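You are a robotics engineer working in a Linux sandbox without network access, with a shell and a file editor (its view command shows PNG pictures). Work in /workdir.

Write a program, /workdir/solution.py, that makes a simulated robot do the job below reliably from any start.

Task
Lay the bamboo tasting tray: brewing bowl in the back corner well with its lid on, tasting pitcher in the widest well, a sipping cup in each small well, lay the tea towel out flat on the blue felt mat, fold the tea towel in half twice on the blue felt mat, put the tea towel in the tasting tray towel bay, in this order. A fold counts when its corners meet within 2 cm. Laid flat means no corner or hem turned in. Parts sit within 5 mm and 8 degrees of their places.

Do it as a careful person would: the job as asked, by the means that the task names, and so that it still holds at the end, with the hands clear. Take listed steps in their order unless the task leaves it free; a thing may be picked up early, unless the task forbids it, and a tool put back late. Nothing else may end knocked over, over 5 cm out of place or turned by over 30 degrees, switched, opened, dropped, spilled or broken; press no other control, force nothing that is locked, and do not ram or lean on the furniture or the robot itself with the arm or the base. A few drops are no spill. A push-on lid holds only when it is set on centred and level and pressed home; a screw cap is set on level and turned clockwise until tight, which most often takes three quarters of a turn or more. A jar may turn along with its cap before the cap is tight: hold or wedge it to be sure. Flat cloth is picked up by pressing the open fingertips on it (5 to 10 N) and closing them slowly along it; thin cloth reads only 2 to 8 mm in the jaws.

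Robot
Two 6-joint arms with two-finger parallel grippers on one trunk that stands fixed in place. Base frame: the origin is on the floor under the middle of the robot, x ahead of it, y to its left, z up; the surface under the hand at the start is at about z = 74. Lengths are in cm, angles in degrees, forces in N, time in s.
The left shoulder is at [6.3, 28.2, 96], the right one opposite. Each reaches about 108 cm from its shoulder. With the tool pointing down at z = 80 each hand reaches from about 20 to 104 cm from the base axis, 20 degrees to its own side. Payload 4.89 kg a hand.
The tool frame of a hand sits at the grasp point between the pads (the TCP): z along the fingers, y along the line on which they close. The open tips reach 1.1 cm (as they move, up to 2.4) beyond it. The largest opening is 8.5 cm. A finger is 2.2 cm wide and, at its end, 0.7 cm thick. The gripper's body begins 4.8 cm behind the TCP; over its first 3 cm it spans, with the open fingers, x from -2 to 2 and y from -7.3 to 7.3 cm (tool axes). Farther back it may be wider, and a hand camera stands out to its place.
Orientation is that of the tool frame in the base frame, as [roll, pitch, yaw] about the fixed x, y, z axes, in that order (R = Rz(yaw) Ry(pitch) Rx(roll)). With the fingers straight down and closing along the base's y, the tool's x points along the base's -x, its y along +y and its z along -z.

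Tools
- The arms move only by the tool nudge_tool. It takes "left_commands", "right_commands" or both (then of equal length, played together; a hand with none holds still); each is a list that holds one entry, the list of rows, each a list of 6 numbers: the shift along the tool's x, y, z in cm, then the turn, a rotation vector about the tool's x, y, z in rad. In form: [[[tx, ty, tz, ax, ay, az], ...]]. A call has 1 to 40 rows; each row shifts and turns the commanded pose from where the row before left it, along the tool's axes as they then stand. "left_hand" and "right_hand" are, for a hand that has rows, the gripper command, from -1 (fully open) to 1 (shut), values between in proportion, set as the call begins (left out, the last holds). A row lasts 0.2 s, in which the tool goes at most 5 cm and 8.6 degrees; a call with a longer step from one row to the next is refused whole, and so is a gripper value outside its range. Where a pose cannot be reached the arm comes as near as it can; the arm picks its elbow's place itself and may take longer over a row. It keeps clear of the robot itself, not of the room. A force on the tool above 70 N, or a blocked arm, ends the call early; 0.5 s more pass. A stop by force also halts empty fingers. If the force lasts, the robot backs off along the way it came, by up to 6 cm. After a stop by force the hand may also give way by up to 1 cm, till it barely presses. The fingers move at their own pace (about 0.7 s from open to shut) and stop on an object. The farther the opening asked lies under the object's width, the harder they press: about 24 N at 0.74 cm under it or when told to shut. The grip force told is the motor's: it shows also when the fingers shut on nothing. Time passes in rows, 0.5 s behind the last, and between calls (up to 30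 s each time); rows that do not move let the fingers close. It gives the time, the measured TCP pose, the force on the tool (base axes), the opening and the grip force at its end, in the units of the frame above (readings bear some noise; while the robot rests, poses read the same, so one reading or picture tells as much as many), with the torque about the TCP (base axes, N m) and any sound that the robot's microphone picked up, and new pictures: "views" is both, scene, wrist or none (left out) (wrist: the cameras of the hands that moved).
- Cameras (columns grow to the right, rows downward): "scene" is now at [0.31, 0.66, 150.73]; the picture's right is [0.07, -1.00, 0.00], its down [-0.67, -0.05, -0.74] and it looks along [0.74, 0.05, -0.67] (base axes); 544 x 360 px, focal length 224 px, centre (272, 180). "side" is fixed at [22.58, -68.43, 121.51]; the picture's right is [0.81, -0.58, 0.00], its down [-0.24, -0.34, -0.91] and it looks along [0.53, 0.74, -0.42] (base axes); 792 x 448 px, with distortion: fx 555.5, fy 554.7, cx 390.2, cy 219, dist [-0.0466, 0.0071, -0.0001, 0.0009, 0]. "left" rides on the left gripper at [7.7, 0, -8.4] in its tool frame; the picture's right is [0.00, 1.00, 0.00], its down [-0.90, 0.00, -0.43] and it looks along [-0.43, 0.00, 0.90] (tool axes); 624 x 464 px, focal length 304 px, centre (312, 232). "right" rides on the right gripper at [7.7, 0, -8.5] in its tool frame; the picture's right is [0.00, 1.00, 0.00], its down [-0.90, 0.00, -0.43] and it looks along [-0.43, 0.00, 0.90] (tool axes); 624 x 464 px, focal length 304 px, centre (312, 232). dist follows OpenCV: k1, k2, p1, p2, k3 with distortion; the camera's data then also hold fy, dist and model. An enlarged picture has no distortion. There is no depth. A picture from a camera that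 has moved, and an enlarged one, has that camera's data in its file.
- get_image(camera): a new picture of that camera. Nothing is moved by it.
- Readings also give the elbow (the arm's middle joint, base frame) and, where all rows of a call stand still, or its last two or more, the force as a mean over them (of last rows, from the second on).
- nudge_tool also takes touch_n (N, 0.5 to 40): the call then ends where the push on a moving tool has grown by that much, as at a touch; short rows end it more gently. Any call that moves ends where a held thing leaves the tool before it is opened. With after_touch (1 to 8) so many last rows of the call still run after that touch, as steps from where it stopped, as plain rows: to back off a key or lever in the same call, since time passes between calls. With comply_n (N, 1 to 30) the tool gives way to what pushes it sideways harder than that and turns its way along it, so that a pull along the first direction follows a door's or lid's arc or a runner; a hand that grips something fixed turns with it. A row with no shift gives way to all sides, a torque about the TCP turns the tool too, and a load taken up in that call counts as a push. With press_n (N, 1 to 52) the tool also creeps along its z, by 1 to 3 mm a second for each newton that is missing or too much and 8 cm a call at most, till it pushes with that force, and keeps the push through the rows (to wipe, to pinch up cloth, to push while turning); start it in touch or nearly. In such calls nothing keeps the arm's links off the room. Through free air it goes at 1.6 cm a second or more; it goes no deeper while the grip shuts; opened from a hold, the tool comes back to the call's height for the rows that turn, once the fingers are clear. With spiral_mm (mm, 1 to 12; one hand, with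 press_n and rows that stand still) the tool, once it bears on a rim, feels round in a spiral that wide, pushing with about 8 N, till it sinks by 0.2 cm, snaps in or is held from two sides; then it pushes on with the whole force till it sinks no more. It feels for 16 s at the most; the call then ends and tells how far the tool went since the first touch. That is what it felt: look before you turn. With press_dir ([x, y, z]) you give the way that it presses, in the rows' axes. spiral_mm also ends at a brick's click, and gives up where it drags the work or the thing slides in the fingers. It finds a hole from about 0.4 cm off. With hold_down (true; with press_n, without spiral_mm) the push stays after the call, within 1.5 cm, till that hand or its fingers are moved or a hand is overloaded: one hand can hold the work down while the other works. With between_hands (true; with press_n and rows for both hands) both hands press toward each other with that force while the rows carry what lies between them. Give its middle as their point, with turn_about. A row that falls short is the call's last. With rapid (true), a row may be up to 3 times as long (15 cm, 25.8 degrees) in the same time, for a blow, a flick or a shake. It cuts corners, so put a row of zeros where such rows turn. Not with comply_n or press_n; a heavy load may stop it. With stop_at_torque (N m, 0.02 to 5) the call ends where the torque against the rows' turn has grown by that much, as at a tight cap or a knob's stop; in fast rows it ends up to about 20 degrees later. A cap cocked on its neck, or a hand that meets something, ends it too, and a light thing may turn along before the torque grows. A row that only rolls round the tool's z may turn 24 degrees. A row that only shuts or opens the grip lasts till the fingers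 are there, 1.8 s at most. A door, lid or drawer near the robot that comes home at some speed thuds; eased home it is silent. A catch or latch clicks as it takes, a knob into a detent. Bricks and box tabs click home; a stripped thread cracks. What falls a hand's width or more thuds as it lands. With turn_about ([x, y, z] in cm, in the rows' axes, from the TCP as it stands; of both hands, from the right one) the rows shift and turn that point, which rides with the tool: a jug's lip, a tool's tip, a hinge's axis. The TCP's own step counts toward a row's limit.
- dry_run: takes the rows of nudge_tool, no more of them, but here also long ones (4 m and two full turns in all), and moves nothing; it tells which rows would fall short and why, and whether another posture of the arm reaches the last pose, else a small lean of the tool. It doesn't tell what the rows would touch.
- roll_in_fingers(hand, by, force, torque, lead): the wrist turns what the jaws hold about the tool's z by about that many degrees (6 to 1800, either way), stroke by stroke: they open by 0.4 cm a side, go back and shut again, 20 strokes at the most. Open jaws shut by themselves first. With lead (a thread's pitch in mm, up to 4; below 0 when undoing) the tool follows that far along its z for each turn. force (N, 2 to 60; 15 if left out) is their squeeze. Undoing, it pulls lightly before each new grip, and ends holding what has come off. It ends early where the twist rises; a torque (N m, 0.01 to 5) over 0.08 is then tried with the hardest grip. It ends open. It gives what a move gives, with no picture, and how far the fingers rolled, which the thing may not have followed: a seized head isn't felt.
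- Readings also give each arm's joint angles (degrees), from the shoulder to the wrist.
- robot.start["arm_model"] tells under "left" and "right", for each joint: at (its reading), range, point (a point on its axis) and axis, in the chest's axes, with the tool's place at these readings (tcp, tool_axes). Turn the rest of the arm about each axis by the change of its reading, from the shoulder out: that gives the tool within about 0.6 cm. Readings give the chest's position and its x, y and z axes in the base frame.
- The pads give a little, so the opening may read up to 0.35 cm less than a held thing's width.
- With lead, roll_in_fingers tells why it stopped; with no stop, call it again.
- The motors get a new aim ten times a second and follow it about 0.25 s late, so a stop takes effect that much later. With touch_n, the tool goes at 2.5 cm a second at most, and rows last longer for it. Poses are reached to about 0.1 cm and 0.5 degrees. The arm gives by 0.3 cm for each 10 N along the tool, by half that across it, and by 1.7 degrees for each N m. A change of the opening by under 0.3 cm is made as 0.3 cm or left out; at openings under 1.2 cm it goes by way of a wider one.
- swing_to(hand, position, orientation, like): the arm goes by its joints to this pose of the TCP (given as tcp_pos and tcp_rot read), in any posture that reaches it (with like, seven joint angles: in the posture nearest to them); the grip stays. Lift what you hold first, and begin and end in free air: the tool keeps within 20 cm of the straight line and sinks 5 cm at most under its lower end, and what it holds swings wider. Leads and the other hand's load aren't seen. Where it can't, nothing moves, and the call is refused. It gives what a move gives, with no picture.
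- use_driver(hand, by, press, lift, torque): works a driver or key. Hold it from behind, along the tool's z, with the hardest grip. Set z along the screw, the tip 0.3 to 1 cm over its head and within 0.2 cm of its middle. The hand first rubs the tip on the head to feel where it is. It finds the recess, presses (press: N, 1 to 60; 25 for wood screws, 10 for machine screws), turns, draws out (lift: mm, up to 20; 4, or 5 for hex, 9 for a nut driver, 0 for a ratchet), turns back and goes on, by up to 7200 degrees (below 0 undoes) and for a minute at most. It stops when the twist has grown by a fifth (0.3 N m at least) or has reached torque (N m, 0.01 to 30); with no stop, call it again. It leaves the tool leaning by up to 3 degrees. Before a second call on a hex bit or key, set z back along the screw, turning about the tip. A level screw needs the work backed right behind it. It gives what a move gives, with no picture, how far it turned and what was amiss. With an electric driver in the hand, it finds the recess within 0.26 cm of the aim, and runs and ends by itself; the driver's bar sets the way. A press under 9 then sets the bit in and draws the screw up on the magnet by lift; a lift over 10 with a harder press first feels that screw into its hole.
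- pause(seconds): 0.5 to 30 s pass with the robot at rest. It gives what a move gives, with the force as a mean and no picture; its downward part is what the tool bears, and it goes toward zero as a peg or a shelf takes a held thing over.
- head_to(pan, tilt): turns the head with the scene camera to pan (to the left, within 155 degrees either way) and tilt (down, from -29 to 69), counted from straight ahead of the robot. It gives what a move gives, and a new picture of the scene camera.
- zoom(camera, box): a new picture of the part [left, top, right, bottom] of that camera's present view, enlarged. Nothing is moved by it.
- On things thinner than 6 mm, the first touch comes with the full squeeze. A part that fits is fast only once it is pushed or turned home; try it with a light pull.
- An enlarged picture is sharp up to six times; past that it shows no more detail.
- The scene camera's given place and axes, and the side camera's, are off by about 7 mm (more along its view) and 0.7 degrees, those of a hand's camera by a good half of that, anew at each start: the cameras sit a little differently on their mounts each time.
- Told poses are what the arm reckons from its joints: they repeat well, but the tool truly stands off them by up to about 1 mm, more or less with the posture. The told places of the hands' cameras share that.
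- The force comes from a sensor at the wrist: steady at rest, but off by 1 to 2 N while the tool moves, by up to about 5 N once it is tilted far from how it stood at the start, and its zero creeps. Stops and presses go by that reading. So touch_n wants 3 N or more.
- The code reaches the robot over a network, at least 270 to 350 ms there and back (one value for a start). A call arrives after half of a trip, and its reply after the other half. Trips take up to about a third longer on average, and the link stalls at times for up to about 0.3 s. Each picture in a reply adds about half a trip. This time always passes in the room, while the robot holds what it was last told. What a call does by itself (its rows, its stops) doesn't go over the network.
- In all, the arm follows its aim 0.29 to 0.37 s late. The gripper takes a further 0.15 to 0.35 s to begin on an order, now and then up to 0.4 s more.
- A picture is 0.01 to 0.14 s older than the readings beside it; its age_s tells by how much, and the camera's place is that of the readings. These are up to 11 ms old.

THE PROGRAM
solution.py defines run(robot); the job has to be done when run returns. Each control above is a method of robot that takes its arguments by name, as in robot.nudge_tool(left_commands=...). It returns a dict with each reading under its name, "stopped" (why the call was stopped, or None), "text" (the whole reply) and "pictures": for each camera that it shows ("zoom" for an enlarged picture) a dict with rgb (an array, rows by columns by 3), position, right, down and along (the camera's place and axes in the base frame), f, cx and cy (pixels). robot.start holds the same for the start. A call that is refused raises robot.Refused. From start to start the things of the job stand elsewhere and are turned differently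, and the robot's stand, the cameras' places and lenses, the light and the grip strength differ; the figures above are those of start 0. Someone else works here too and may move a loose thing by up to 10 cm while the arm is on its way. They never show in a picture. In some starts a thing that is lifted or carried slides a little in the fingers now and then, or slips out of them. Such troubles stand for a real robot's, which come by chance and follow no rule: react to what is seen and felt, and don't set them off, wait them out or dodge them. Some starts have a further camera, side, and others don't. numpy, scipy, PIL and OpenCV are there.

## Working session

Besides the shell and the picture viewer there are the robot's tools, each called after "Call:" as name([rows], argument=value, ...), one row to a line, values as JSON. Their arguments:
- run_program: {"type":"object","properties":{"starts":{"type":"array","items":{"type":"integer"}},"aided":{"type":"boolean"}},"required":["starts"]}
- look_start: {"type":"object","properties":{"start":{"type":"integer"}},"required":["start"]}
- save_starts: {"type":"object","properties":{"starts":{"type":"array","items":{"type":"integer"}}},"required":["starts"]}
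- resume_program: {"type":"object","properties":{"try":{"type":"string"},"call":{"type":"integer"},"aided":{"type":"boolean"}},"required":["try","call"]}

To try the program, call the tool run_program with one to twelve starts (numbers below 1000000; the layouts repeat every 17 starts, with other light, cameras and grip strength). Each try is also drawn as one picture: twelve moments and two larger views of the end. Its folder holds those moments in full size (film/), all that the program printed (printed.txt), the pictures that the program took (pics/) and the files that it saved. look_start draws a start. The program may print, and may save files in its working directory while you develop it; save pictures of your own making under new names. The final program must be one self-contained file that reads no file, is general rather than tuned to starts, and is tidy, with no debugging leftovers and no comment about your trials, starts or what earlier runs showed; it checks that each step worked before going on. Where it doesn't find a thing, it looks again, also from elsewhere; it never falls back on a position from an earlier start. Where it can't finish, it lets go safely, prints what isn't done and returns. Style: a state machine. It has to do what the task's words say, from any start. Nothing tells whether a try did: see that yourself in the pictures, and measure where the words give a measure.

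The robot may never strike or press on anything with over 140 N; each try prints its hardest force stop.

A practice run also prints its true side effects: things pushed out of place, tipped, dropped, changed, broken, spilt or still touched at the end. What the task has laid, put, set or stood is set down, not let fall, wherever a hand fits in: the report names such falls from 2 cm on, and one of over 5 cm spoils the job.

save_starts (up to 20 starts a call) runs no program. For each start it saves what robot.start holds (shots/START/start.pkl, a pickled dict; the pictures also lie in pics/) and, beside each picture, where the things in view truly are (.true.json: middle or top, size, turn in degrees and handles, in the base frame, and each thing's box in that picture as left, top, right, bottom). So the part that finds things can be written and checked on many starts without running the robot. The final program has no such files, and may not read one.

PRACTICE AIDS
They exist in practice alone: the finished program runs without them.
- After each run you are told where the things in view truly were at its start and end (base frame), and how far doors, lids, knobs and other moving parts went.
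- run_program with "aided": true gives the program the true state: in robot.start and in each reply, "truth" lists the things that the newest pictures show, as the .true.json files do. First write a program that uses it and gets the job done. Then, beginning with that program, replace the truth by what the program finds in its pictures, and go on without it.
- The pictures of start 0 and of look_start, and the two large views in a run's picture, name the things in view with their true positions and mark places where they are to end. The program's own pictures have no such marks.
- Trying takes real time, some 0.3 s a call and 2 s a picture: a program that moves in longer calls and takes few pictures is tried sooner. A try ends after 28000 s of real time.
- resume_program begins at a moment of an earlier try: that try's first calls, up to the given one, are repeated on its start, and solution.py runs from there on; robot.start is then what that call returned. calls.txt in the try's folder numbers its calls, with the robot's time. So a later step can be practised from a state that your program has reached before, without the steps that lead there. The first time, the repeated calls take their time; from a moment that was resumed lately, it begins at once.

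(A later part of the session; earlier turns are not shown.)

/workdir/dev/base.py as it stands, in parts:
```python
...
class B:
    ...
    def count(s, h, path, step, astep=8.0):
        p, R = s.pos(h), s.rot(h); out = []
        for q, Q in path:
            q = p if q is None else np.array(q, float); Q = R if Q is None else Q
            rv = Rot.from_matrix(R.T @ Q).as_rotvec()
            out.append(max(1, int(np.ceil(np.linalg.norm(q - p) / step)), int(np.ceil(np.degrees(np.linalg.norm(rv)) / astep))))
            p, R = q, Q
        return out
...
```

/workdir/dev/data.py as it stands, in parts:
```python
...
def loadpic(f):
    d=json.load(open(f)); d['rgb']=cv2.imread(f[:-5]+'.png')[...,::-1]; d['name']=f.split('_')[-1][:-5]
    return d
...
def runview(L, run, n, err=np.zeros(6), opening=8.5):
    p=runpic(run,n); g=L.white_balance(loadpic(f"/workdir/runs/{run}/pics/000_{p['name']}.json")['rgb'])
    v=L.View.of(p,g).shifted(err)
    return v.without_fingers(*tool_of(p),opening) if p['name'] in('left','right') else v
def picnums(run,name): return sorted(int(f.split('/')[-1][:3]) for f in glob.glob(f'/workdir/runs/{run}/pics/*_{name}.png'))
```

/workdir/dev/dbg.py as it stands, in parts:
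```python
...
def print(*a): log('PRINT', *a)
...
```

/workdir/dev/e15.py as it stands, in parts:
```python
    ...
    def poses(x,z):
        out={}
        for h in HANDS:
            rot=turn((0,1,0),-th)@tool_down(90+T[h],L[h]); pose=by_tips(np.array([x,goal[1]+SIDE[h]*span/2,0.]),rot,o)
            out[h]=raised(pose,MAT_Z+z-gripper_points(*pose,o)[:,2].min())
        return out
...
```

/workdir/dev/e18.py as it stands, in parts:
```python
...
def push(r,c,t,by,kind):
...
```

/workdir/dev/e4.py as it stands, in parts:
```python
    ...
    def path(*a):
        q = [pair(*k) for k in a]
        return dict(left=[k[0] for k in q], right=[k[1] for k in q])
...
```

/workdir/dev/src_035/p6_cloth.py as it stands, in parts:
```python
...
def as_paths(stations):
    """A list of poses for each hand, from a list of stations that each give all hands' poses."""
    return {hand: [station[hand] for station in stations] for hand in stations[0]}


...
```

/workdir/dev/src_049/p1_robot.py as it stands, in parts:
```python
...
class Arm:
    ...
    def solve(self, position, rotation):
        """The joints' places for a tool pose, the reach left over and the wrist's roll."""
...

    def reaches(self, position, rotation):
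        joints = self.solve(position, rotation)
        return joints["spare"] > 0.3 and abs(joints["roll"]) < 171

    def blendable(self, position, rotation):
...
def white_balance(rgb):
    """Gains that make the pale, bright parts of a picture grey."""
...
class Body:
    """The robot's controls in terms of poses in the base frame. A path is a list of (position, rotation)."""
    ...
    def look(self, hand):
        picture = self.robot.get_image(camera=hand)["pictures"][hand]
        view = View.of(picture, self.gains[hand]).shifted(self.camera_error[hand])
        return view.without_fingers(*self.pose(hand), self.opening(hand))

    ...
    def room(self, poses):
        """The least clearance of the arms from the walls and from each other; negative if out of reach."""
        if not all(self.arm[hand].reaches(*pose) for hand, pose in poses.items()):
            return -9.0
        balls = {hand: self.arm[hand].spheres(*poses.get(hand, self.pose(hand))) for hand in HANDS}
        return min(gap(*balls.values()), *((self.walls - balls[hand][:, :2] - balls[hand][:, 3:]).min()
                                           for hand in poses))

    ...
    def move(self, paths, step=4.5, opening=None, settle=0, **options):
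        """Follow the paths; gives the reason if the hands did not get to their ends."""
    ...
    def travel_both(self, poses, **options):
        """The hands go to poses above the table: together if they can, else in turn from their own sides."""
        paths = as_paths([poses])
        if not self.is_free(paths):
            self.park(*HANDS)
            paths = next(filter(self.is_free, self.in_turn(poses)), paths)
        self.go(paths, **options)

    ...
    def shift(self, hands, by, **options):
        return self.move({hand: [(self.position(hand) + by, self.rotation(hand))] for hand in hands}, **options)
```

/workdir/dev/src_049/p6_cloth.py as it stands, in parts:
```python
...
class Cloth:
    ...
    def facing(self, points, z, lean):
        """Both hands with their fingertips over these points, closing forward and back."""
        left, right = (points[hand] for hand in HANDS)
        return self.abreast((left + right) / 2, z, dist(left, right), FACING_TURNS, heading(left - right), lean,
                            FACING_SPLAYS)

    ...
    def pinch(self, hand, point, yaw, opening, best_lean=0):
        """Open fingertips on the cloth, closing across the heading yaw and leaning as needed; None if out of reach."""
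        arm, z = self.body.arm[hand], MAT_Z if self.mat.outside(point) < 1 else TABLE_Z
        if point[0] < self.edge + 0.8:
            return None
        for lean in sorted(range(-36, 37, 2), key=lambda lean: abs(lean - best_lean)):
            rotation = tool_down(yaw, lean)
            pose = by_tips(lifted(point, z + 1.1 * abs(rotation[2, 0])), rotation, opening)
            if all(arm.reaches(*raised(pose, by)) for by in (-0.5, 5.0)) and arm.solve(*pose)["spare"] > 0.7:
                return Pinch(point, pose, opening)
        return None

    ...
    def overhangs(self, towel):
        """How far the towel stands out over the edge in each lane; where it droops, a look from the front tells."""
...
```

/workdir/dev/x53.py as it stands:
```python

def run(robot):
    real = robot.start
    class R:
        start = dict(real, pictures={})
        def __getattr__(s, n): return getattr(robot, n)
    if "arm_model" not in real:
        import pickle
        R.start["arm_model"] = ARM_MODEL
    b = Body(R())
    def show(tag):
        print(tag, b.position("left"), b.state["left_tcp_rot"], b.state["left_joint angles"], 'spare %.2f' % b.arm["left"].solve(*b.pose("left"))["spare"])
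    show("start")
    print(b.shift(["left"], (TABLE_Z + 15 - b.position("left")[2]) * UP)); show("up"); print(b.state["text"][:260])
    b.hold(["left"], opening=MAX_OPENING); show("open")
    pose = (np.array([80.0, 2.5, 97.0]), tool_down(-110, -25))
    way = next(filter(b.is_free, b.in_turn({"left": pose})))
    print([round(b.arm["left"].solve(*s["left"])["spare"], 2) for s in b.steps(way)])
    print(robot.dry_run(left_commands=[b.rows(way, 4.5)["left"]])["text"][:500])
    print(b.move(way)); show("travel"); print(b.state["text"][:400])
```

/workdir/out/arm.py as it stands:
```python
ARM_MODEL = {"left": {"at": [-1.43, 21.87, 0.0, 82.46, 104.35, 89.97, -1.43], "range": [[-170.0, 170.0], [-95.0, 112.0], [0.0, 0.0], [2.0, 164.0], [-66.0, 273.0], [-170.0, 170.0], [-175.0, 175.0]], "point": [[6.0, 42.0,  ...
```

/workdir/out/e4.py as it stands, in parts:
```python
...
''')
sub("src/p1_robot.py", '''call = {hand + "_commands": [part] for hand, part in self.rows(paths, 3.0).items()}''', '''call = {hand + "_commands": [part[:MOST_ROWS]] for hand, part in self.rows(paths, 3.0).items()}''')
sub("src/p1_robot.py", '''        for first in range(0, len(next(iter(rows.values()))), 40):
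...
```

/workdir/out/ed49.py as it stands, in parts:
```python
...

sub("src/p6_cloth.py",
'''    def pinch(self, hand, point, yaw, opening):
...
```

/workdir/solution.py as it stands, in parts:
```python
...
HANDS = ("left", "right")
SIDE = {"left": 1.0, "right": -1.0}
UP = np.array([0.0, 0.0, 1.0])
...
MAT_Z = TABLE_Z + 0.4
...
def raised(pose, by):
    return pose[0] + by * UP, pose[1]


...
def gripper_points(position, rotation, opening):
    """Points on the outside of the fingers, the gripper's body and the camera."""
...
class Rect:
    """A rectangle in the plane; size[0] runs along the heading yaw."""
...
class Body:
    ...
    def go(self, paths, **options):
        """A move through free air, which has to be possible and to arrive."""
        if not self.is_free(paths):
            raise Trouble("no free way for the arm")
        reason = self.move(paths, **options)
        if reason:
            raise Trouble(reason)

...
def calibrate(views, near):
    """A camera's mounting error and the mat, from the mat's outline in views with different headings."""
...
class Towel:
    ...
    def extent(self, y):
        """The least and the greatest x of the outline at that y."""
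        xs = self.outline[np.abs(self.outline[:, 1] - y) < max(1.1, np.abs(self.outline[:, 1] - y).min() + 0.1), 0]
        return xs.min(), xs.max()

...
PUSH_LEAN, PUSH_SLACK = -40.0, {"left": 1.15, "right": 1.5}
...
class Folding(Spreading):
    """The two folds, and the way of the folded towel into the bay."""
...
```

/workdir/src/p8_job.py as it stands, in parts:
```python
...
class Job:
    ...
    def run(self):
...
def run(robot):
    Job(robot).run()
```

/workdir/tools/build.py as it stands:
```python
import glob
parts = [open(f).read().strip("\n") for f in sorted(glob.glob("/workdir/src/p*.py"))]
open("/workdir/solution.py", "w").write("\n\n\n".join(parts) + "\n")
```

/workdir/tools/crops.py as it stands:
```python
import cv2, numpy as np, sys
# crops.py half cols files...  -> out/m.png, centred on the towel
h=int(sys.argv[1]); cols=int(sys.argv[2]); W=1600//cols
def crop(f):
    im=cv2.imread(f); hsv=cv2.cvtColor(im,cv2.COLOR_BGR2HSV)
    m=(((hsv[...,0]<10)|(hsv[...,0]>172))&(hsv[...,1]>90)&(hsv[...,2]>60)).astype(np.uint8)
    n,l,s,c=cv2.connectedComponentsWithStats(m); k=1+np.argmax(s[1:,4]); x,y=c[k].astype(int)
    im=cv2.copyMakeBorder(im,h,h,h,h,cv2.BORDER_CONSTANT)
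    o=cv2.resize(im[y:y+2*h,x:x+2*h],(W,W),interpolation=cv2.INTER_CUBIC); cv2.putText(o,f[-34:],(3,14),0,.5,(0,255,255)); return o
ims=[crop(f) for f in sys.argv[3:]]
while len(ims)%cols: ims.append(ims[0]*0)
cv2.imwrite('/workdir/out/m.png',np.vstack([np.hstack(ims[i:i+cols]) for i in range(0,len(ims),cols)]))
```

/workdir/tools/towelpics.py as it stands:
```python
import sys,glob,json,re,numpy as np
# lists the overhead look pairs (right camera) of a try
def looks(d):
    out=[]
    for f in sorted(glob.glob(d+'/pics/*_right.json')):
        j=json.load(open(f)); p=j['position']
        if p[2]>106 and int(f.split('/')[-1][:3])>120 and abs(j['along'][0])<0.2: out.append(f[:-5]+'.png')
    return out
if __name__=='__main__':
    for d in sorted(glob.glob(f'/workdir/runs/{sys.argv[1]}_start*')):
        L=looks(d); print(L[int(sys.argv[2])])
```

```bash
cd /workdir && python tools/build.py && python - <<'EOF'
import sys; sys.path.insert(0,'/workdir/tools')
from towelpics import looks
L=looks('/workdir/runs/052_start158'); print(len(L),[f.split('/')[-1][:3] for f in L])
import subprocess
subprocess.run(['python','tools/crops.py','150','8',*L[1:25]])
import cv2
im=cv2.imread('out/m.png'); print(im.shape)
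EOF
```

```text
36 ['211', '241', '257', '271', '300', '308', '320', '332', '342', '351', '362', '374', '392', '402', '422', '446', '461', '474', '503', '511', '523', '534', '544', '561', '587', '615', '644', '661', '674', '702', '710', '728', '739', '752', '763', '781']
(600, 1600, 3)
```

View /workdir/out/m.png

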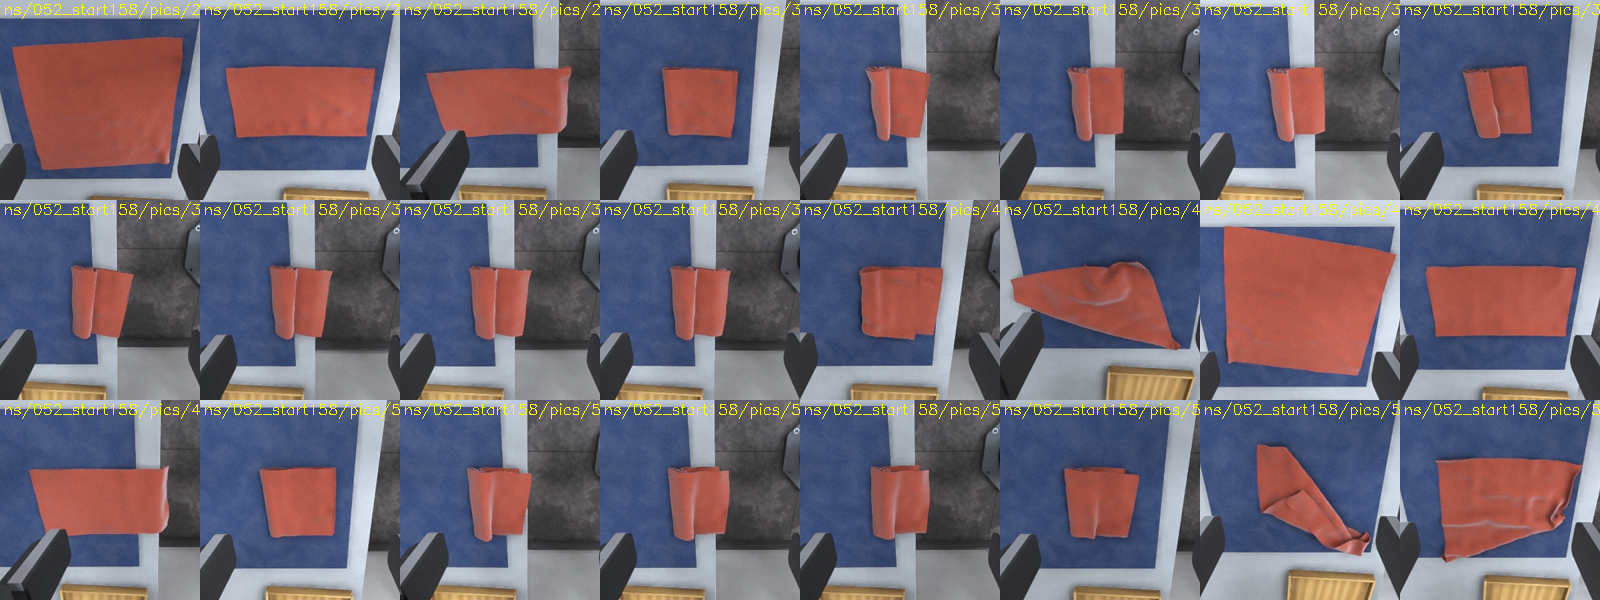

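```bash
cd /workdir && sed -i 's/false/False/g' out/arm.py && cat src/p*.py out/arm.py dev/x53.py > solution.py && python -m py_compile solution.py; cat > out/callof.py <<'EOF'
import sys,glob
run,pic=sys.argv[1],int(sys.argv[2])
nums=sorted(int(f.split('/')[-1][:3]) for f in glob.glob(f'/workdir/runs/{run}/pics/*.png') if f.split('/')[-1][:3]!='000' and 'scene' not in f)
calls=[l for l in open(f'/workdir/runs/{run}/calls.txt') if 'get_image' in l]
print(len(nums),len(calls),calls[nums.index(pic)])
EOF
python out/callof.py 052_start158 300
```

```text
215 215 258 511.6 s get_image
```

Call:
resume_program(try="052_start167", call=148)

```text
start 167: the program ran to its end; ended at 281 s after 4 calls; force stops 0; side effects: none; picture: runs/054_start167/film.png
truly, at the start (base frame, cm): bamboo tasting tray middle [72.4, 36.4, 75.1], turned -92.0 degrees; brewing bowl middle [93.6, 48.6, 76.4], turned 34.0 degrees; tasting pitcher middle [94.4, 27.0, 76.4], turned 0.0 degrees; sipping cup middle [88.9, 19.9, 75.4], turned -2.0 degrees; sipping cup middle [101.8, 10.7, 75.4], turned 26.0 degrees; brewing bowl lid middle [96.1, 37.6, 75.3], turned 14.0 degrees; tea towel middle [77.4, -31.9, 75.4], its own corners [[80.0, -33.5, 74.1], [85.5, -37.3, 74.1], [72.6, -39.1, 74.1], [66.9, -22.2, 74.7]], 37% lying open; blue felt mat top [81.0, -5.5, 74.4], turned -90.0 degrees; tasting tray towel bay top [72.1, 29.6, 74.6], turned -92.0 degrees
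truly, at the end (base frame, cm): bamboo tasting tray middle [72.4, 36.4, 75.1], turned -92.0 degrees; brewing bowl middle [77.9, 49.9, 77.7], turned 34.0 degrees; tasting pitcher middle [77.6, 43.2, 77.7], turned -2.0 degrees; sipping cup middle [67.9, 50.2, 76.7], turned -18.0 degrees; sipping cup middle [107.1, 13.2, 75.4], turned 26.0 degrees; brewing bowl lid middle [77.9, 50.1, 80.8], turned 29.0 degrees; tea towel middle [77.4, -31.9, 75.4], its own corners [[80.0, -33.5, 74.1], [85.5, -37.3, 74.1], [72.6, -39.1, 74.1], [66.9, -22.2, 74.7]], 37% lying open; blue felt mat top [81.0, -5.5, 74.4], turned -90.0 degrees; tasting tray towel bay top [72.1, 29.6, 74.6], turned -92.0 degrees; bamboo size sign middle [74.0, -56.0, 80.9], turned -85.0 degrees; folded green t-shirt middle [74.3, -55.7, 77.1], turned -89.0 degrees; folded green t-shirt middle [75.4, -56.4, 75.0], turned -91.0 degrees; lacquer tray middle [94.5, -55.0, 74.6], turned -90.0 degrees
start [101.77  10.6   80.63] [179.9, 24.8, 150.2] [8.4, 79.5, 0.0, 18.0, 120.8, 81.3, -19.6] spare 0.95
None
up [101.78  10.6   89.05] [179.9, 24.8, 150.2] [8.4, 77.7, 0.0, 9.5, 110.5, 81.3, -19.6] spare 0.23
time_s: 277.4
left_tcp_pos: [101.78, 10.6, 89.05]
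left_tcp_rot: [179.9, 24.8, 150.2]
left_ft_force: [-0.7, -1.0, 1.5]
left_moment: [0.18, 0.0, 0.09]
left_grip_width: 6.6
left_finger_force: 0.2
left_joint angles: [8.4, 77.7, 0.0, 9.5, 110.5, 81.3, -19.6]
left_e
open [101.77  10.59  89.07] [179.9, 24.8, 150.2] [8.4, 77.7, 0.0, 9.4, 110.4, 81.3, -19.6] spare 0.23
[np.float64(-0.0), np.float64(-0.32), np.float64(-0.7), np.float64(-1.09), np.float64(-1.46), np.float64(-1.77), np.float64(-1.99), np.float64(-2.09), np.float64(-2.05), np.float64(-1.86), np.float64(-1.49), np.float64(-0.94), np.float64(-0.19), np.float64(0.75), np.float64(1.89), np.float64(3.22)]
left hand would fall short: row 3, 5, 7, 9 (row 3: joint 3 at its end (1 is at the shoulder); short by 0.6 cm and 3.0 degrees; another posture of the arm reaches the last pose)
the arm fell short
travel [98.2   9.46 90.27] [179.7, 17.8, 137.4] [9.2, 77.6, 0.0, 4.2, 97.0, 80.5, -32.1] spare 0.02
time_s: 281.0
left_tcp_pos: [98.2, 9.46, 90.27]
left_tcp_rot: [179.7, 17.8, 137.4]
left_ft_force: [0.0, -0.6, 1.3]
left_moment: [0.16, 0.05, 0.05]
left_grip_width: 8.49
left_finger_force: 0.0
left_joint angles: [9.2, 77.6, 0.0, 4.2, 97.0, 80.5, -32.1]
left_elbow: [46.9, 34.7, 105.09]
left hand out of reach, approached as far as the arm can: row 3 (row 3: joint 3 at its end (1 is at the shoulder);
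```

```bash
cd /workdir && cat > out/ed55.py <<'EOF'
def sub(path, old, new):
    s = open(path).read()
    assert s.count(old) == 1, (path, old, s.count(old))
    open(path, "w").write(s.replace(old, new))
sub("src/p1_robot.py",
'''    def reaches(self, position, rotation):
        joints = self.solve(position, rotation)
        return joints["spare"] > 0.3 and abs(joints["roll"]) < 171
''',
'''    def leeway(self, position, rotation):
        """How far a pose is within the arm's reach and the wrist's range; negative if it is beyond them."""
        joints = self.solve(position, rotation)
        return min(joints["spare"] - 0.3, (171 - abs(joints["roll"])) / 10)
''')
sub("src/p1_robot.py",
'''        """The least clearance of the arms from the walls and from each other; negative if out of reach."""
        if not all(self.arm[hand].reaches(*pose) for hand, pose in poses.items()):
            return -9.0
''',
'''        """The least clearance of the arms from the walls and from each other; far below zero if out of reach."""
        leeway = min(self.arm[hand].leeway(*pose) for hand, pose in poses.items())
        if leeway <= 0:
            return leeway - 9.0
''')
sub("src/p6_cloth.py",
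'''            if all(arm.reaches(*raised(pose, by)) for by in (-0.5, 5.0)) and arm.solve(*pose)["spare"] > 0.7:
''',
'''            if min(arm.leeway(*raised(pose, by)) for by in (-0.5, 5.0)) > 0 and arm.solve(*pose)["spare"] > 0.7:
''')
EOF
python out/ed55.py; grep -n "reaches(" src/*.py; python tools/build.py
cat > out/mkctx.py <<'EOF'
import sys; sys.path.insert(0,'/workdir/out')
from t50 import *
run=sys.argv[1]; E={}; G={}
for h in L.HANDS:
    nums=picnums(run,h)[1:6]; E[h],mat=L.calibrate([runview(L,run,n) for n in nums],np.array([81.,-5.5]))
    G[h]=L.white_balance(loadpic(f'/workdir/runs/{run}/pics/000_{h}.json')['rgb'])
open('/workdir/out/ctx.py','w').write('\nCTX = '+repr(dict(E={h:E[h].tolist() for h in E},G={h:np.array(G[h],float).tolist() for h in G},mat=(mat.centre.tolist(),float(mat.yaw),mat.size.tolist())))+'\n')
EOF
python out/mkctx.py 052_start158
cat > dev/r55.py <<'EOF'

def setup(robot):
    class R:
        start = dict(robot.start, pictures={}, arm_model=ARM_MODEL)
        def __getattr__(s, n): return getattr(robot, n)
    b = Body(R()); b.gains = {h: np.array(g) for h, g in CTX["G"].items()}
    b.camera_error = {h: np.array(e) for h, e in CTX["E"].items()}; b.walls = np.array([115.2, 59.7])
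    m = CTX["mat"]; return b, Folding(b, Rect(np.array(m[0]), m[1], np.array(m[2])), 58.5)
def corners(robot, tag):
    for t in robot.get_image(camera="right").get("truth", []):
        if t["name"] == "tea towel":
            print(tag, next(v for k, v in t.items() if "corner" in k))
def pin_drag(c, towel, overhangs, wanted, force=3):
    body = c.body
    points = {h: np.array([towel.extent(y)[0] + wanted + 1.6, y]) for h in HANDS for y in [towel.centre[1] + 4.2 * SIDE[h]]}
    body.travel_both(c.facing(points, 4.0, 0.0), opening=0.0, settle=2)
    body.move(as_paths([c.facing(points, -0.4, 0.0)]), step=0.5, touch_n=3)
    body.shift(HANDS, np.array([np.mean(list(overhangs.values())) - wanted, 0.0, 0.0]), step=0.5, press_n=force)
    body.shift(HANDS, 6 * UP, step=1.5)
def run(robot):
    b, c = setup(robot)
    towel = c.look(np.array([72.0, -5.0])); corners(robot, "before")
    STEP(c, towel, c.overhangs(towel), 3.6)
    towel = c.look(np.array([62.0, towel.centre[1]])); corners(robot, "after")
    print(c.overhangs(towel), towel.box.size)
EOF
echo "STEP = pin_drag" > dev/v.py; cat src/p*.py out/arm.py out/ctx.py dev/r55.py dev/v.py > solution.py && python -m py_compile solution.py; grep -n "corner" dev/h.py | head -3
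```

```text
6:def own(): r=R_['r']; return np.array(r.tw['own_corners']) if r.tw else np.zeros((4,3))
```

Call:
resume_program(try="052_start158", call=258, aided=true)

```text
start 158: the program ran to its end; ended at 535 s after 15 calls; force stops 0; side effects: none; picture: runs/055_start158/film.png
truly, at the start (base frame, cm): bamboo tasting tray middle [73.3, 36.4, 75.1], turned -94.0 degrees; brewing bowl middle [97.3, 47.7, 76.4], turned 16.0 degrees; tasting pitcher middle [94.0, 28.0, 76.4], turned 0.0 degrees; sipping cup middle [91.6, 17.1, 75.4], turned 4.0 degrees; sipping cup middle [100.4, 19.0, 75.4], turned 5.0 degrees; brewing bowl lid middle [97.5, 35.9, 75.3], turned 3.0 degrees; tea towel middle [77.4, -31.9, 75.4], its own corners [[80.0, -33.5, 74.1], [85.5, -37.3, 74.1], [72.6, -39.1, 74.1], [66.9, -22.2, 74.7]], 37% lying open; blue felt mat top [81.0, -5.5, 74.4], turned -90.0 degrees; tasting tray towel bay top [72.8, 29.6, 74.6], turned -94.0 degrees
truly, at the end (base frame, cm): bamboo tasting tray middle [73.3, 36.4, 75.1], turned -94.0 degrees; brewing bowl middle [79.2, 49.6, 77.7], turned 31.0 degrees; tasting pitcher middle [78.7, 42.9, 77.7], turned -4.0 degrees; sipping cup middle [69.2, 50.4, 76.7], turned 4.0 degrees; sipping cup middle [68.8, 43.6, 76.7], turned 81.0 degrees; brewing bowl lid middle [79.1, 49.6, 80.8], turned 18.0 degrees; tea towel middle [63.5, -4.6, 74.7], its own corners [[56.5, -11.6, 72.9], [58.6, -11.6, 74.1], [59.8, -11.7, 74.1], [56.5, -11.8, 73.1]], 26% lying open; blue felt mat top [81.0, -5.5, 74.4], turned -90.0 degrees; tasting tray towel bay top [72.8, 29.6, 74.6], turned -94.0 degrees
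before [[67.1, 2.8, 74.5], [66.3, -11.5, 75.1], [80.3, -12.3, 74.5], [80.7, 2.3, 75.0]]
after [[69.1, 3.6, 75.8], [56.3, 2.8, 72.9], [56.5, -11.8, 73.1], [71.2, -11.0, 75.7]]
{'left': np.float32(3.3920457), 'right': np.float32(2.865554)} [14.57157993 15.02245617]
```

```bash
cd /workdir && python - <<'EOF'
s=open('dev/r55.py').read()
s=s.replace('next(v for k, v in t.items() if "corner" in k)','t["own_corners"]')
s=s.replace('def run(robot):','''def push(c, towel, overhangs, wanted, lean=-40.0, step=0.6, apart=4.2, z=0.1, opening=0.0, stages=1):
    ys = {hand: towel.centre[1] + apart * SIDE[hand] for hand in HANDS}
    starts = {hand: towel.extent(y)[1] + 1.5 for hand, y in ys.items()}
    ends = {hand: max(starts[hand] - PUSH_SLACK[hand] + overhangs[hand] - wanted, c.edge + 8.0) for hand in HANDS}
    def behind(xs, back, z):
        poses = c.facing({hand: np.array([xs[hand] + back, ys[hand]]) for hand in HANDS}, 0.0, lean)
        out = {}
        for hand, pose in poses.items():
            pose = (pose[0] - [opening / 2 * np.cos(np.radians(lean)), 0, 0], pose[1])
            out[hand] = raised(pose, MAT_Z + z - gripper_points(*pose, opening)[:, 2].min())
        return out
    c.body.travel_both(behind(starts, 1.6, 5.0), opening=opening)
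    c.body.go(as_paths([behind(starts, 1.6, 1.0)]), step=2.0)
    print('touch', c.body.move(as_paths([behind(starts, 1.6, z - .02)]), step=0.4, touch_n=3))
    c.body.go(as_paths([behind(starts, 0.0, z)]), step=0.6)
    for k in range(1, 4):
        c.body.go(as_paths([behind({h: starts[h] + k / 3 * (ends[h] - starts[h]) for h in HANDS}, 0.0, z)]), step=step)
        corners(c.body.robot, 'k%d' % k)
    c.body.go(as_paths([behind(ends, 2.0, 0.5), behind(ends, 2.0, 7.0)]), step=1.5)
def run(robot):''')
open('dev/r55.py','w').write(s)
EOF
cat > tools/r.sh <<'EOF'
#!/bin/bash
cd /workdir; echo "STEP = $1" > dev/v.py; cat src/p*.py out/arm.py out/ctx.py dev/r55.py dev/v.py > solution.py && python -m py_compile solution.py
EOF
chmod +x tools/r.sh; tools/r.sh "push"
```

```text
(no output)
```

Call:
resume_program(try="052_start158", call=258, aided=true)

```text
start 158: the program ran to its end; ended at 541 s after 22 calls; force stops 0; side effects: none; picture: runs/056_start158/film.png
truly, at the start (base frame, cm): bamboo tasting tray middle [73.3, 36.4, 75.1], turned -94.0 degrees; brewing bowl middle [97.3, 47.7, 76.4], turned 16.0 degrees; tasting pitcher middle [94.0, 28.0, 76.4], turned 0.0 degrees; sipping cup middle [91.6, 17.1, 75.4], turned 4.0 degrees; sipping cup middle [100.4, 19.0, 75.4], turned 5.0 degrees; brewing bowl lid middle [97.5, 35.9, 75.3], turned 3.0 degrees; tea towel middle [77.4, -31.9, 75.4], its own corners [[80.0, -33.5, 74.1], [85.5, -37.3, 74.1], [72.6, -39.1, 74.1], [66.9, -22.2, 74.7]], 37% lying open; blue felt mat top [81.0, -5.5, 74.4], turned -90.0 degrees; tasting tray towel bay top [72.8, 29.6, 74.6], turned -94.0 degrees
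truly, at the end (base frame, cm): bamboo tasting tray middle [73.3, 36.4, 75.1], turned -94.0 degrees; brewing bowl middle [79.2, 49.6, 77.7], turned 31.0 degrees; tasting pitcher middle [78.7, 42.9, 77.7], turned -4.0 degrees; sipping cup middle [69.2, 50.4, 76.7], turned 4.0 degrees; sipping cup middle [68.8, 43.6, 76.7], turned 81.0 degrees; brewing bowl lid middle [79.1, 49.6, 80.8], turned 18.0 degrees; tea towel middle [62.0, -5.8, 74.3], its own corners [[55.9, -12.9, 72.6], [56.5, -12.8, 72.6], [56.6, -13.0, 72.2], [56.3, -13.0, 73.5]], 24% lying open; blue felt mat top [81.0, -5.5, 74.4], turned -90.0 degrees; tasting tray towel bay top [72.8, 29.6, 74.6], turned -94.0 degrees
before [[66.3, -11.5, 75.1], [66.8, -11.5, 74.8], [66.5, -11.6, 74.5], [67.2, -11.7, 75.2]]
touch None
k1 [[63.7, -12.3, 75.0], [64.1, -12.3, 74.7], [64.0, -12.4, 74.5], [64.5, -12.4, 75.1]]
k2 [[59.9, -12.8, 74.6], [60.4, -12.7, 74.4], [60.3, -12.9, 74.1], [60.7, -12.9, 74.8]]
k3 [[55.9, -12.9, 72.5], [56.5, -12.8, 72.6], [56.6, -13.0, 72.2], [56.3, -13.0, 73.5]]
after [[55.9, -12.9, 72.6], [56.5, -12.8, 72.6], [56.6, -13.0, 72.2], [56.3, -13.0, 73.5]]
{'left': np.float32(3.931818), 'right': np.float32(3.6528409)} [12.81139183 14.91090488]
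```

```bash
cd /workdir && python tools/build.py; cat > tools/rp.py <<'EOF'
import sys,glob,cv2,numpy as np
rows=[]
for r in sys.argv[1:]:
    fs=sorted(glob.glob(f'/workdir/runs/{r}_*/pics/*_right.png'))
    ims=[cv2.resize(cv2.imread(f),(312,232),interpolation=cv2.INTER_AREA) for f in fs[-8:][1:4]+fs[-8:][5:6]]
    rows.append(np.hstack(ims))
cv2.imwrite('/workdir/out/m.png',np.vstack(rows))
EOF
ls runs/056*/pics | grep right.png | tr '\n' ' '; python tools/rp.py 056
```

```text
302_right.png 305_right.png 306_right.png 312_right.png 314_right.png 316_right.png 320_right.png 321_right.png 325_right.png 
```

View /workdir/out/m.png

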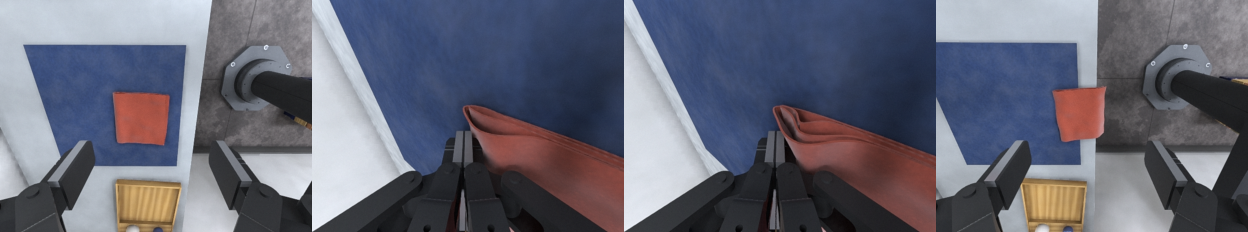

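```bash
cd /workdir; tools/r.sh "Folding.push_square"; sed -n 259,268p runs/052_start158/calls.txt | tr '\n' ';'; sed -n 259,285p runs/056_start158/calls.txt | tr '\n' ';'
```

```text
259 514.2 s nudge_tool;260 515.8 s nudge_tool;261 517.4 s nudge_tool;262 523.4 s nudge_tool;263 525.8 s nudge_tool;264 528.2 s nudge_tool;265 528.5 s get_image;266 528.9 s get_image;267 531.2 s nudge_tool;268 531.5 s get_image;259 513.1 s nudge_tool;260 513.5 s get_image;261 513.9 s get_image;262 514.7 s get_image;263 517.0 s nudge_tool;264 518.6 s nudge_tool;265 520.2 s nudge_tool;266 521.8 s nudge_tool;267 524.4 s nudge_tool;268 524.8 s get_image;269 527.5 s nudge_tool;270 527.8 s get_image;271 530.5 s nudge_tool;272 530.8 s get_image;273 533.4 s nudge_tool;274 535.8 s nudge_tool;275 536.1 s get_image;276 536.6 s get_image;277 537.3 s get_image;278 539.8 s nudge_tool;279 540.1 s get_image;280 540.6 s get_image;
```

Call:
resume_program(try="052_start158", call=258, aided=true)

```text
start 158: the program ran to its end; ended at 533 s after 13 calls; force stops 0; side effects: none; picture: runs/057_start158/film.png
truly, at the start (base frame, cm): bamboo tasting tray middle [73.3, 36.4, 75.1], turned -94.0 degrees; brewing bowl middle [97.3, 47.7, 76.4], turned 16.0 degrees; tasting pitcher middle [94.0, 28.0, 76.4], turned 0.0 degrees; sipping cup middle [91.6, 17.1, 75.4], turned 4.0 degrees; sipping cup middle [100.4, 19.0, 75.4], turned 5.0 degrees; brewing bowl lid middle [97.5, 35.9, 75.3], turned 3.0 degrees; tea towel middle [77.4, -31.9, 75.4], its own corners [[80.0, -33.5, 74.1], [85.5, -37.3, 74.1], [72.6, -39.1, 74.1], [66.9, -22.2, 74.7]], 37% lying open; blue felt mat top [81.0, -5.5, 74.4], turned -90.0 degrees; tasting tray towel bay top [72.8, 29.6, 74.6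], turned -94.0 degrees
truly, at the end (base frame, cm): bamboo tasting tray middle [73.3, 36.4, 75.1], turned -94.0 degrees; brewing bowl middle [79.2, 49.6, 77.7], turned 31.0 degrees; tasting pitcher middle [78.7, 42.9, 77.7], turned -4.0 degrees; sipping cup middle [69.2, 50.4, 76.7], turned 4.0 degrees; sipping cup middle [68.8, 43.6, 76.7], turned 81.0 degrees; brewing bowl lid middle [79.1, 49.6, 80.8], turned 18.0 degrees; tea towel middle [65.1, -5.5, 75.2], its own corners [[60.0, -12.5, 74.3], [60.6, -12.4, 74.3], [60.7, -12.5, 74.1], [58.7, -11.8, 74.1]], 19% lying open; blue felt mat top [81.0, -5.5, 74.4], turned -90.0 degrees; tasting tray towel bay top [72.8, 29.6, 74.6], turned -94.0 degrees
before [[66.3, -11.5, 75.1], [66.8, -11.5, 74.8], [66.5, -11.6, 74.5], [67.2, -11.7, 75.2]]
after [[60.0, -12.5, 74.3], [60.6, -12.4, 74.3], [60.7, -12.5, 74.1], [58.7, -11.8, 74.1]]
{'left': np.float64(-1.0965617617316852), 'right': np.float64(-0.3658461100555357)} [10.4376545  14.63845348]
```

```bash
cd /workdir && ls && cat src/p7_fold.py && cat dev/r55.py && cat tools/r.sh
```

```text
__pycache__
dev
keep
out
pics
runs
shots
solution.py
src
start0
tools

# ---------------------------------------------------------------- folding and stowing the towel

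# Along its length the cloth droops sooner than across it, so it is to stand out less.
STRIP_OVERHANGS, SQUARE_OVERHANG = (3.4, 2.8), 3.6
# One hand works behind the other on the strip, so the near one leans away to leave room for the far one's wrist.
SLIDE_LEANS = {"left": 8, "right": 0}
# The fold gives under the pushing fingers, and more so on the right, where its layers lie loose.
PUSH_LEAN, PUSH_SLACK = -40.0, {"left": 1.15, "right": 1.5}
# Over the bay the left hand stands more upright, to keep clear of the tea things.
BAY_SPLAYS = {"left": 4, "right": 20}


def halved(size, axis):
    return size / np.where(np.arange(2) == axis, 2, 1)


class Folding(Spreading):
    """The two folds, and the way of the folded towel into the bay."""

    def fold_flat(self, towel, length):
        """Lift the flat towel by its middle line till both halves hang, and draw it down to the left."""
        turns, (far_right, far_left, near_left, near_right) = dict.fromkeys(HANDS, 180), towel.quad
        half = length / 2 - 0.1
        ends = {"left": far_left + half * unit(near_left - far_left),
                "right": far_right + half * unit(near_right - far_right)}
        line = heading(ends["left"] - ends["right"])
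        self.take(towel, {hand: self.pinch_on_rim(hand, towel, end, SIDE[hand] * direction(line), line + 180, 4.0, 1.6)
                          for hand, end in ends.items()})
        left, right = (self.tips(hand)[:2] for hand in HANDS)
        middle, span, line = (left + right) / 2, dist(left, right) - 0.2, heading(left - right)
        goal = self.mat.centre + (-2.5, 5.5)
        above = goal - (0, half + 3)
        self.carry([self.abreast(middle, 1.7, span, turns, line)]
                   + [self.abreast(middle + share * (above - middle), half + 0.5, span, turns,
                                   line + share * wrap(180 - line)) for share in np.linspace(0, 1, 5)])
        self.carry([self.abreast(goal - (0, short), z, span, turns, 180, lean)
                    for short, z, lean in ((half - 1, half - 3, 0), (3.5, 3.5, 15), (0, 1.3, 15))], step=1.2)
        self.release(HANDS, 2.6)

    def slide_strip(self, towel, overhangs, wanted):
        """Take the once folded towel by its spine and slide it out over the edge."""
        _, far, near, _ = towel.quad
        along = unit(far - near)
        self.take(towel, {hand: self.pinch_on_rim(hand, towel, point, -outward(along), heading(along), 3.0, 0.6,
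                                                  SLIDE_LEANS[hand])
                          for hand, point in (("left", near + 1.9 * along), ("right", far - 1.9 * along))})
        by = np.array([np.mean(list(overhangs.values())) - wanted, 0.0, 0.0])
        start = {hand: raised(self.body.pose(hand), 0.4) for hand in HANDS}
        self.carry([start, {hand: (position + by, rotation) for hand, (position, rotation) in start.items()}], step=1.0)
        self.release(HANDS, 2.6)

    def push_square(self, towel, overhangs, wanted):
        """Push the twice folded towel out over the edge from behind; the fingers lean over it and keep it down."""
        ys = {hand: towel.centre[1] + 4.2 * SIDE[hand] for hand in HANDS}
        starts = {hand: towel.extent(y)[1] + 1.5 for hand, y in ys.items()}
        ends = {hand: max(starts[hand] - PUSH_SLACK[hand] + overhangs[hand] - wanted, self.edge + 8.0)
                for hand in HANDS}

        def behind(xs, back, z):
            poses = self.facing({hand: np.array([xs[hand] + back, ys[hand]]) for hand in HANDS}, 0.0, PUSH_LEAN)
            return {hand: raised(pose, MAT_Z + z - gripper_points(*pose, 0.0)[:, 2].min())
                    for hand, pose in poses.items()}

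        self.body.travel_both(behind(starts, 1.6, 5.0), opening=0.0)
        self.body.go(as_paths([behind(starts, 1.6, 1.0)]), step=2.0)
        self.body.move(as_paths([behind(starts, 1.6, 0.08)]), step=0.4, touch_n=3)
        self.body.go(as_paths([behind(starts, 0.0, 0.1), behind(ends, 0.0, 0.1)]), step=0.6)
        self.body.go(as_paths([behind(ends, 2.0, 0.5), behind(ends, 2.0, 7.0)]), step=1.5)

    def fold_strip(self, towel, overhangs, lengths):
        """Hang the strip by one end, lay the other end down, go over it and bring the held end back onto it."""
        self.clamp(towel, overhangs, 2)
        corners = {hand: np.array([towel.extent(y)[1] - lengths[hand] - self.edge + 1.0,
                                   y + SIDE[hand] * CLAMP_MARGIN - self.tips(hand)[1]])
                   for hand, y in self.lanes(towel).items()}
        length = np.mean(list(lengths.values()))
        free = length + np.mean([corner[0] for corner in corners.values()])
        half, span = free - length / 2, self.span()
        self.carry([self.held_at(*station) for station in ((2, 5, -60), (5, 15, -35), (8, free + 2.5, 0),
                                                           (6, free + 1.5, 0))], step=2.0)
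        self.carry([self.held_at(*station) for station in ((9.5, free - 3, 0), (free + 1.5, 11, 8), (free + 4.5, 10, 8),
                                                           (free - 1, half - 0.5, -5))], step=1.5)
        laid = Towel([self.body.look(hand) for hand in HANDS], np.array([self.edge + 16, towel.centre[1]]))
        left, right = (point - corners[hand] for hand, point in laid.near_corners().items())
        middle, line = (left + right) / 2, heading(left - right)
        ahead = direction(line - 90)
        self.carry([self.abreast(middle + short * ahead, z, span, FACING_TURNS, line, lean, FACING_SPLAYS)
                    for short, z, lean in ((0.45 * half, 0.72 * half, -25), (1.6, 4.2, -48), (0.1, 1.9, -62))],
                   step=1.2)
        self.release(HANDS, 1.5)

    def stow(self, towel, overhangs, length, bay):
        """Hang the folded towel by its open end over the bay's far side and draw it down into it."""
        self.clamp(towel, overhangs, 4)
        free = length + 1.0 - np.mean(list(overhangs.values()))
        span, end = self.span(), length / 2 - free + 0.7

        def over_bay(x, z, lean):
            return self.abreast(bay.at(x, 0.7), z, span, FACING_TURNS, bay.yaw + 90, lean, BAY_SPLAYS)

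        self.carry([self.held_at(2, 5, -60), self.held_at(6, free + 5, -15), over_bay(10, free + 5, -10),
                    over_bay(10, free + 2, -10)], step=2.0)
        self.carry([over_bay(9, free + 0.4, -15), over_bay(5.2, free - 2.5, -25), over_bay(end + 2.7, 4.0, -45),
                    over_bay(end, 2.4, -52)], step=1.2)
        self.body.hold(HANDS, rows=2, opening=1.5)
        self.lift_upper_fingers(3.0)
        self.release(HANDS, 4.5)



def setup(robot):
    class R:
        start = dict(robot.start, pictures={}, arm_model=ARM_MODEL)
        def __getattr__(s, n): return getattr(robot, n)
    b = Body(R()); b.gains = {h: np.array(g) for h, g in CTX["G"].items()}
    b.camera_error = {h: np.array(e) for h, e in CTX["E"].items()}; b.walls = np.array([115.2, 59.7])
    m = CTX["mat"]; return b, Folding(b, Rect(np.array(m[0]), m[1], np.array(m[2])), 58.5)
def corners(robot, tag):
    for t in robot.get_image(camera="right").get("truth", []):
        if t["name"] == "tea towel":
            print(tag, t["own_corners"])
def pin_drag(c, towel, overhangs, wanted, force=3):
    body = c.body
    points = {h: np.array([towel.extent(y)[0] + wanted + 1.6, y]) for h in HANDS for y in [towel.centre[1] + 4.2 * SIDE[h]]}
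    body.travel_both(c.facing(points, 4.0, 0.0), opening=0.0, settle=2)
    body.move(as_paths([c.facing(points, -0.4, 0.0)]), step=0.5, touch_n=3)
    body.shift(HANDS, np.array([np.mean(list(overhangs.values())) - wanted, 0.0, 0.0]), step=0.5, press_n=force)
    body.shift(HANDS, 6 * UP, step=1.5)
def push(c, towel, overhangs, wanted, lean=-40.0, step=0.6, apart=4.2, z=0.1, opening=0.0, stages=1):
    ys = {hand: towel.centre[1] + apart * SIDE[hand] for hand in HANDS}
    starts = {hand: towel.extent(y)[1] + 1.5 for hand, y in ys.items()}
    ends = {hand: max(starts[hand] - PUSH_SLACK[hand] + overhangs[hand] - wanted, c.edge + 8.0) for hand in HANDS}
    def behind(xs, back, z):
        poses = c.facing({hand: np.array([xs[hand] + back, ys[hand]]) for hand in HANDS}, 0.0, lean)
        out = {}
        for hand, pose in poses.items():
            pose = (pose[0] - [opening / 2 * np.cos(np.radians(lean)), 0, 0], pose[1])
            out[hand] = raised(pose, MAT_Z + z - gripper_points(*pose, opening)[:, 2].min())
        return out
    c.body.travel_both(behind(starts, 1.6, 5.0), opening=opening)
    c.body.go(as_paths([behind(starts, 1.6, 1.0)]), step=2.0)
    print('touch', c.body.move(as_paths([behind(starts, 1.6, z - .02)]), step=0.4, touch_n=3))
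    c.body.go(as_paths([behind(starts, 0.0, z)]), step=0.6)
    for k in range(1, 4):
        c.body.go(as_paths([behind({h: starts[h] + k / 3 * (ends[h] - starts[h]) for h in HANDS}, 0.0, z)]), step=step)
        corners(c.body.robot, 'k%d' % k)
    c.body.go(as_paths([behind(ends, 2.0, 0.5), behind(ends, 2.0, 7.0)]), step=1.5)
def run(robot):
    b, c = setup(robot)
    towel = c.look(np.array([72.0, -5.0])); corners(robot, "before")
    STEP(c, towel, c.overhangs(towel), 3.6)
    towel = c.look(np.array([62.0, towel.centre[1]])); corners(robot, "after")
    print(c.overhangs(towel), towel.box.size)
#!/bin/bash
cd /workdir; echo "STEP = $1" > dev/v.py; cat src/p*.py out/arm.py out/ctx.py dev/r55.py dev/v.py > solution.py && python -m py_compile solution.py
```

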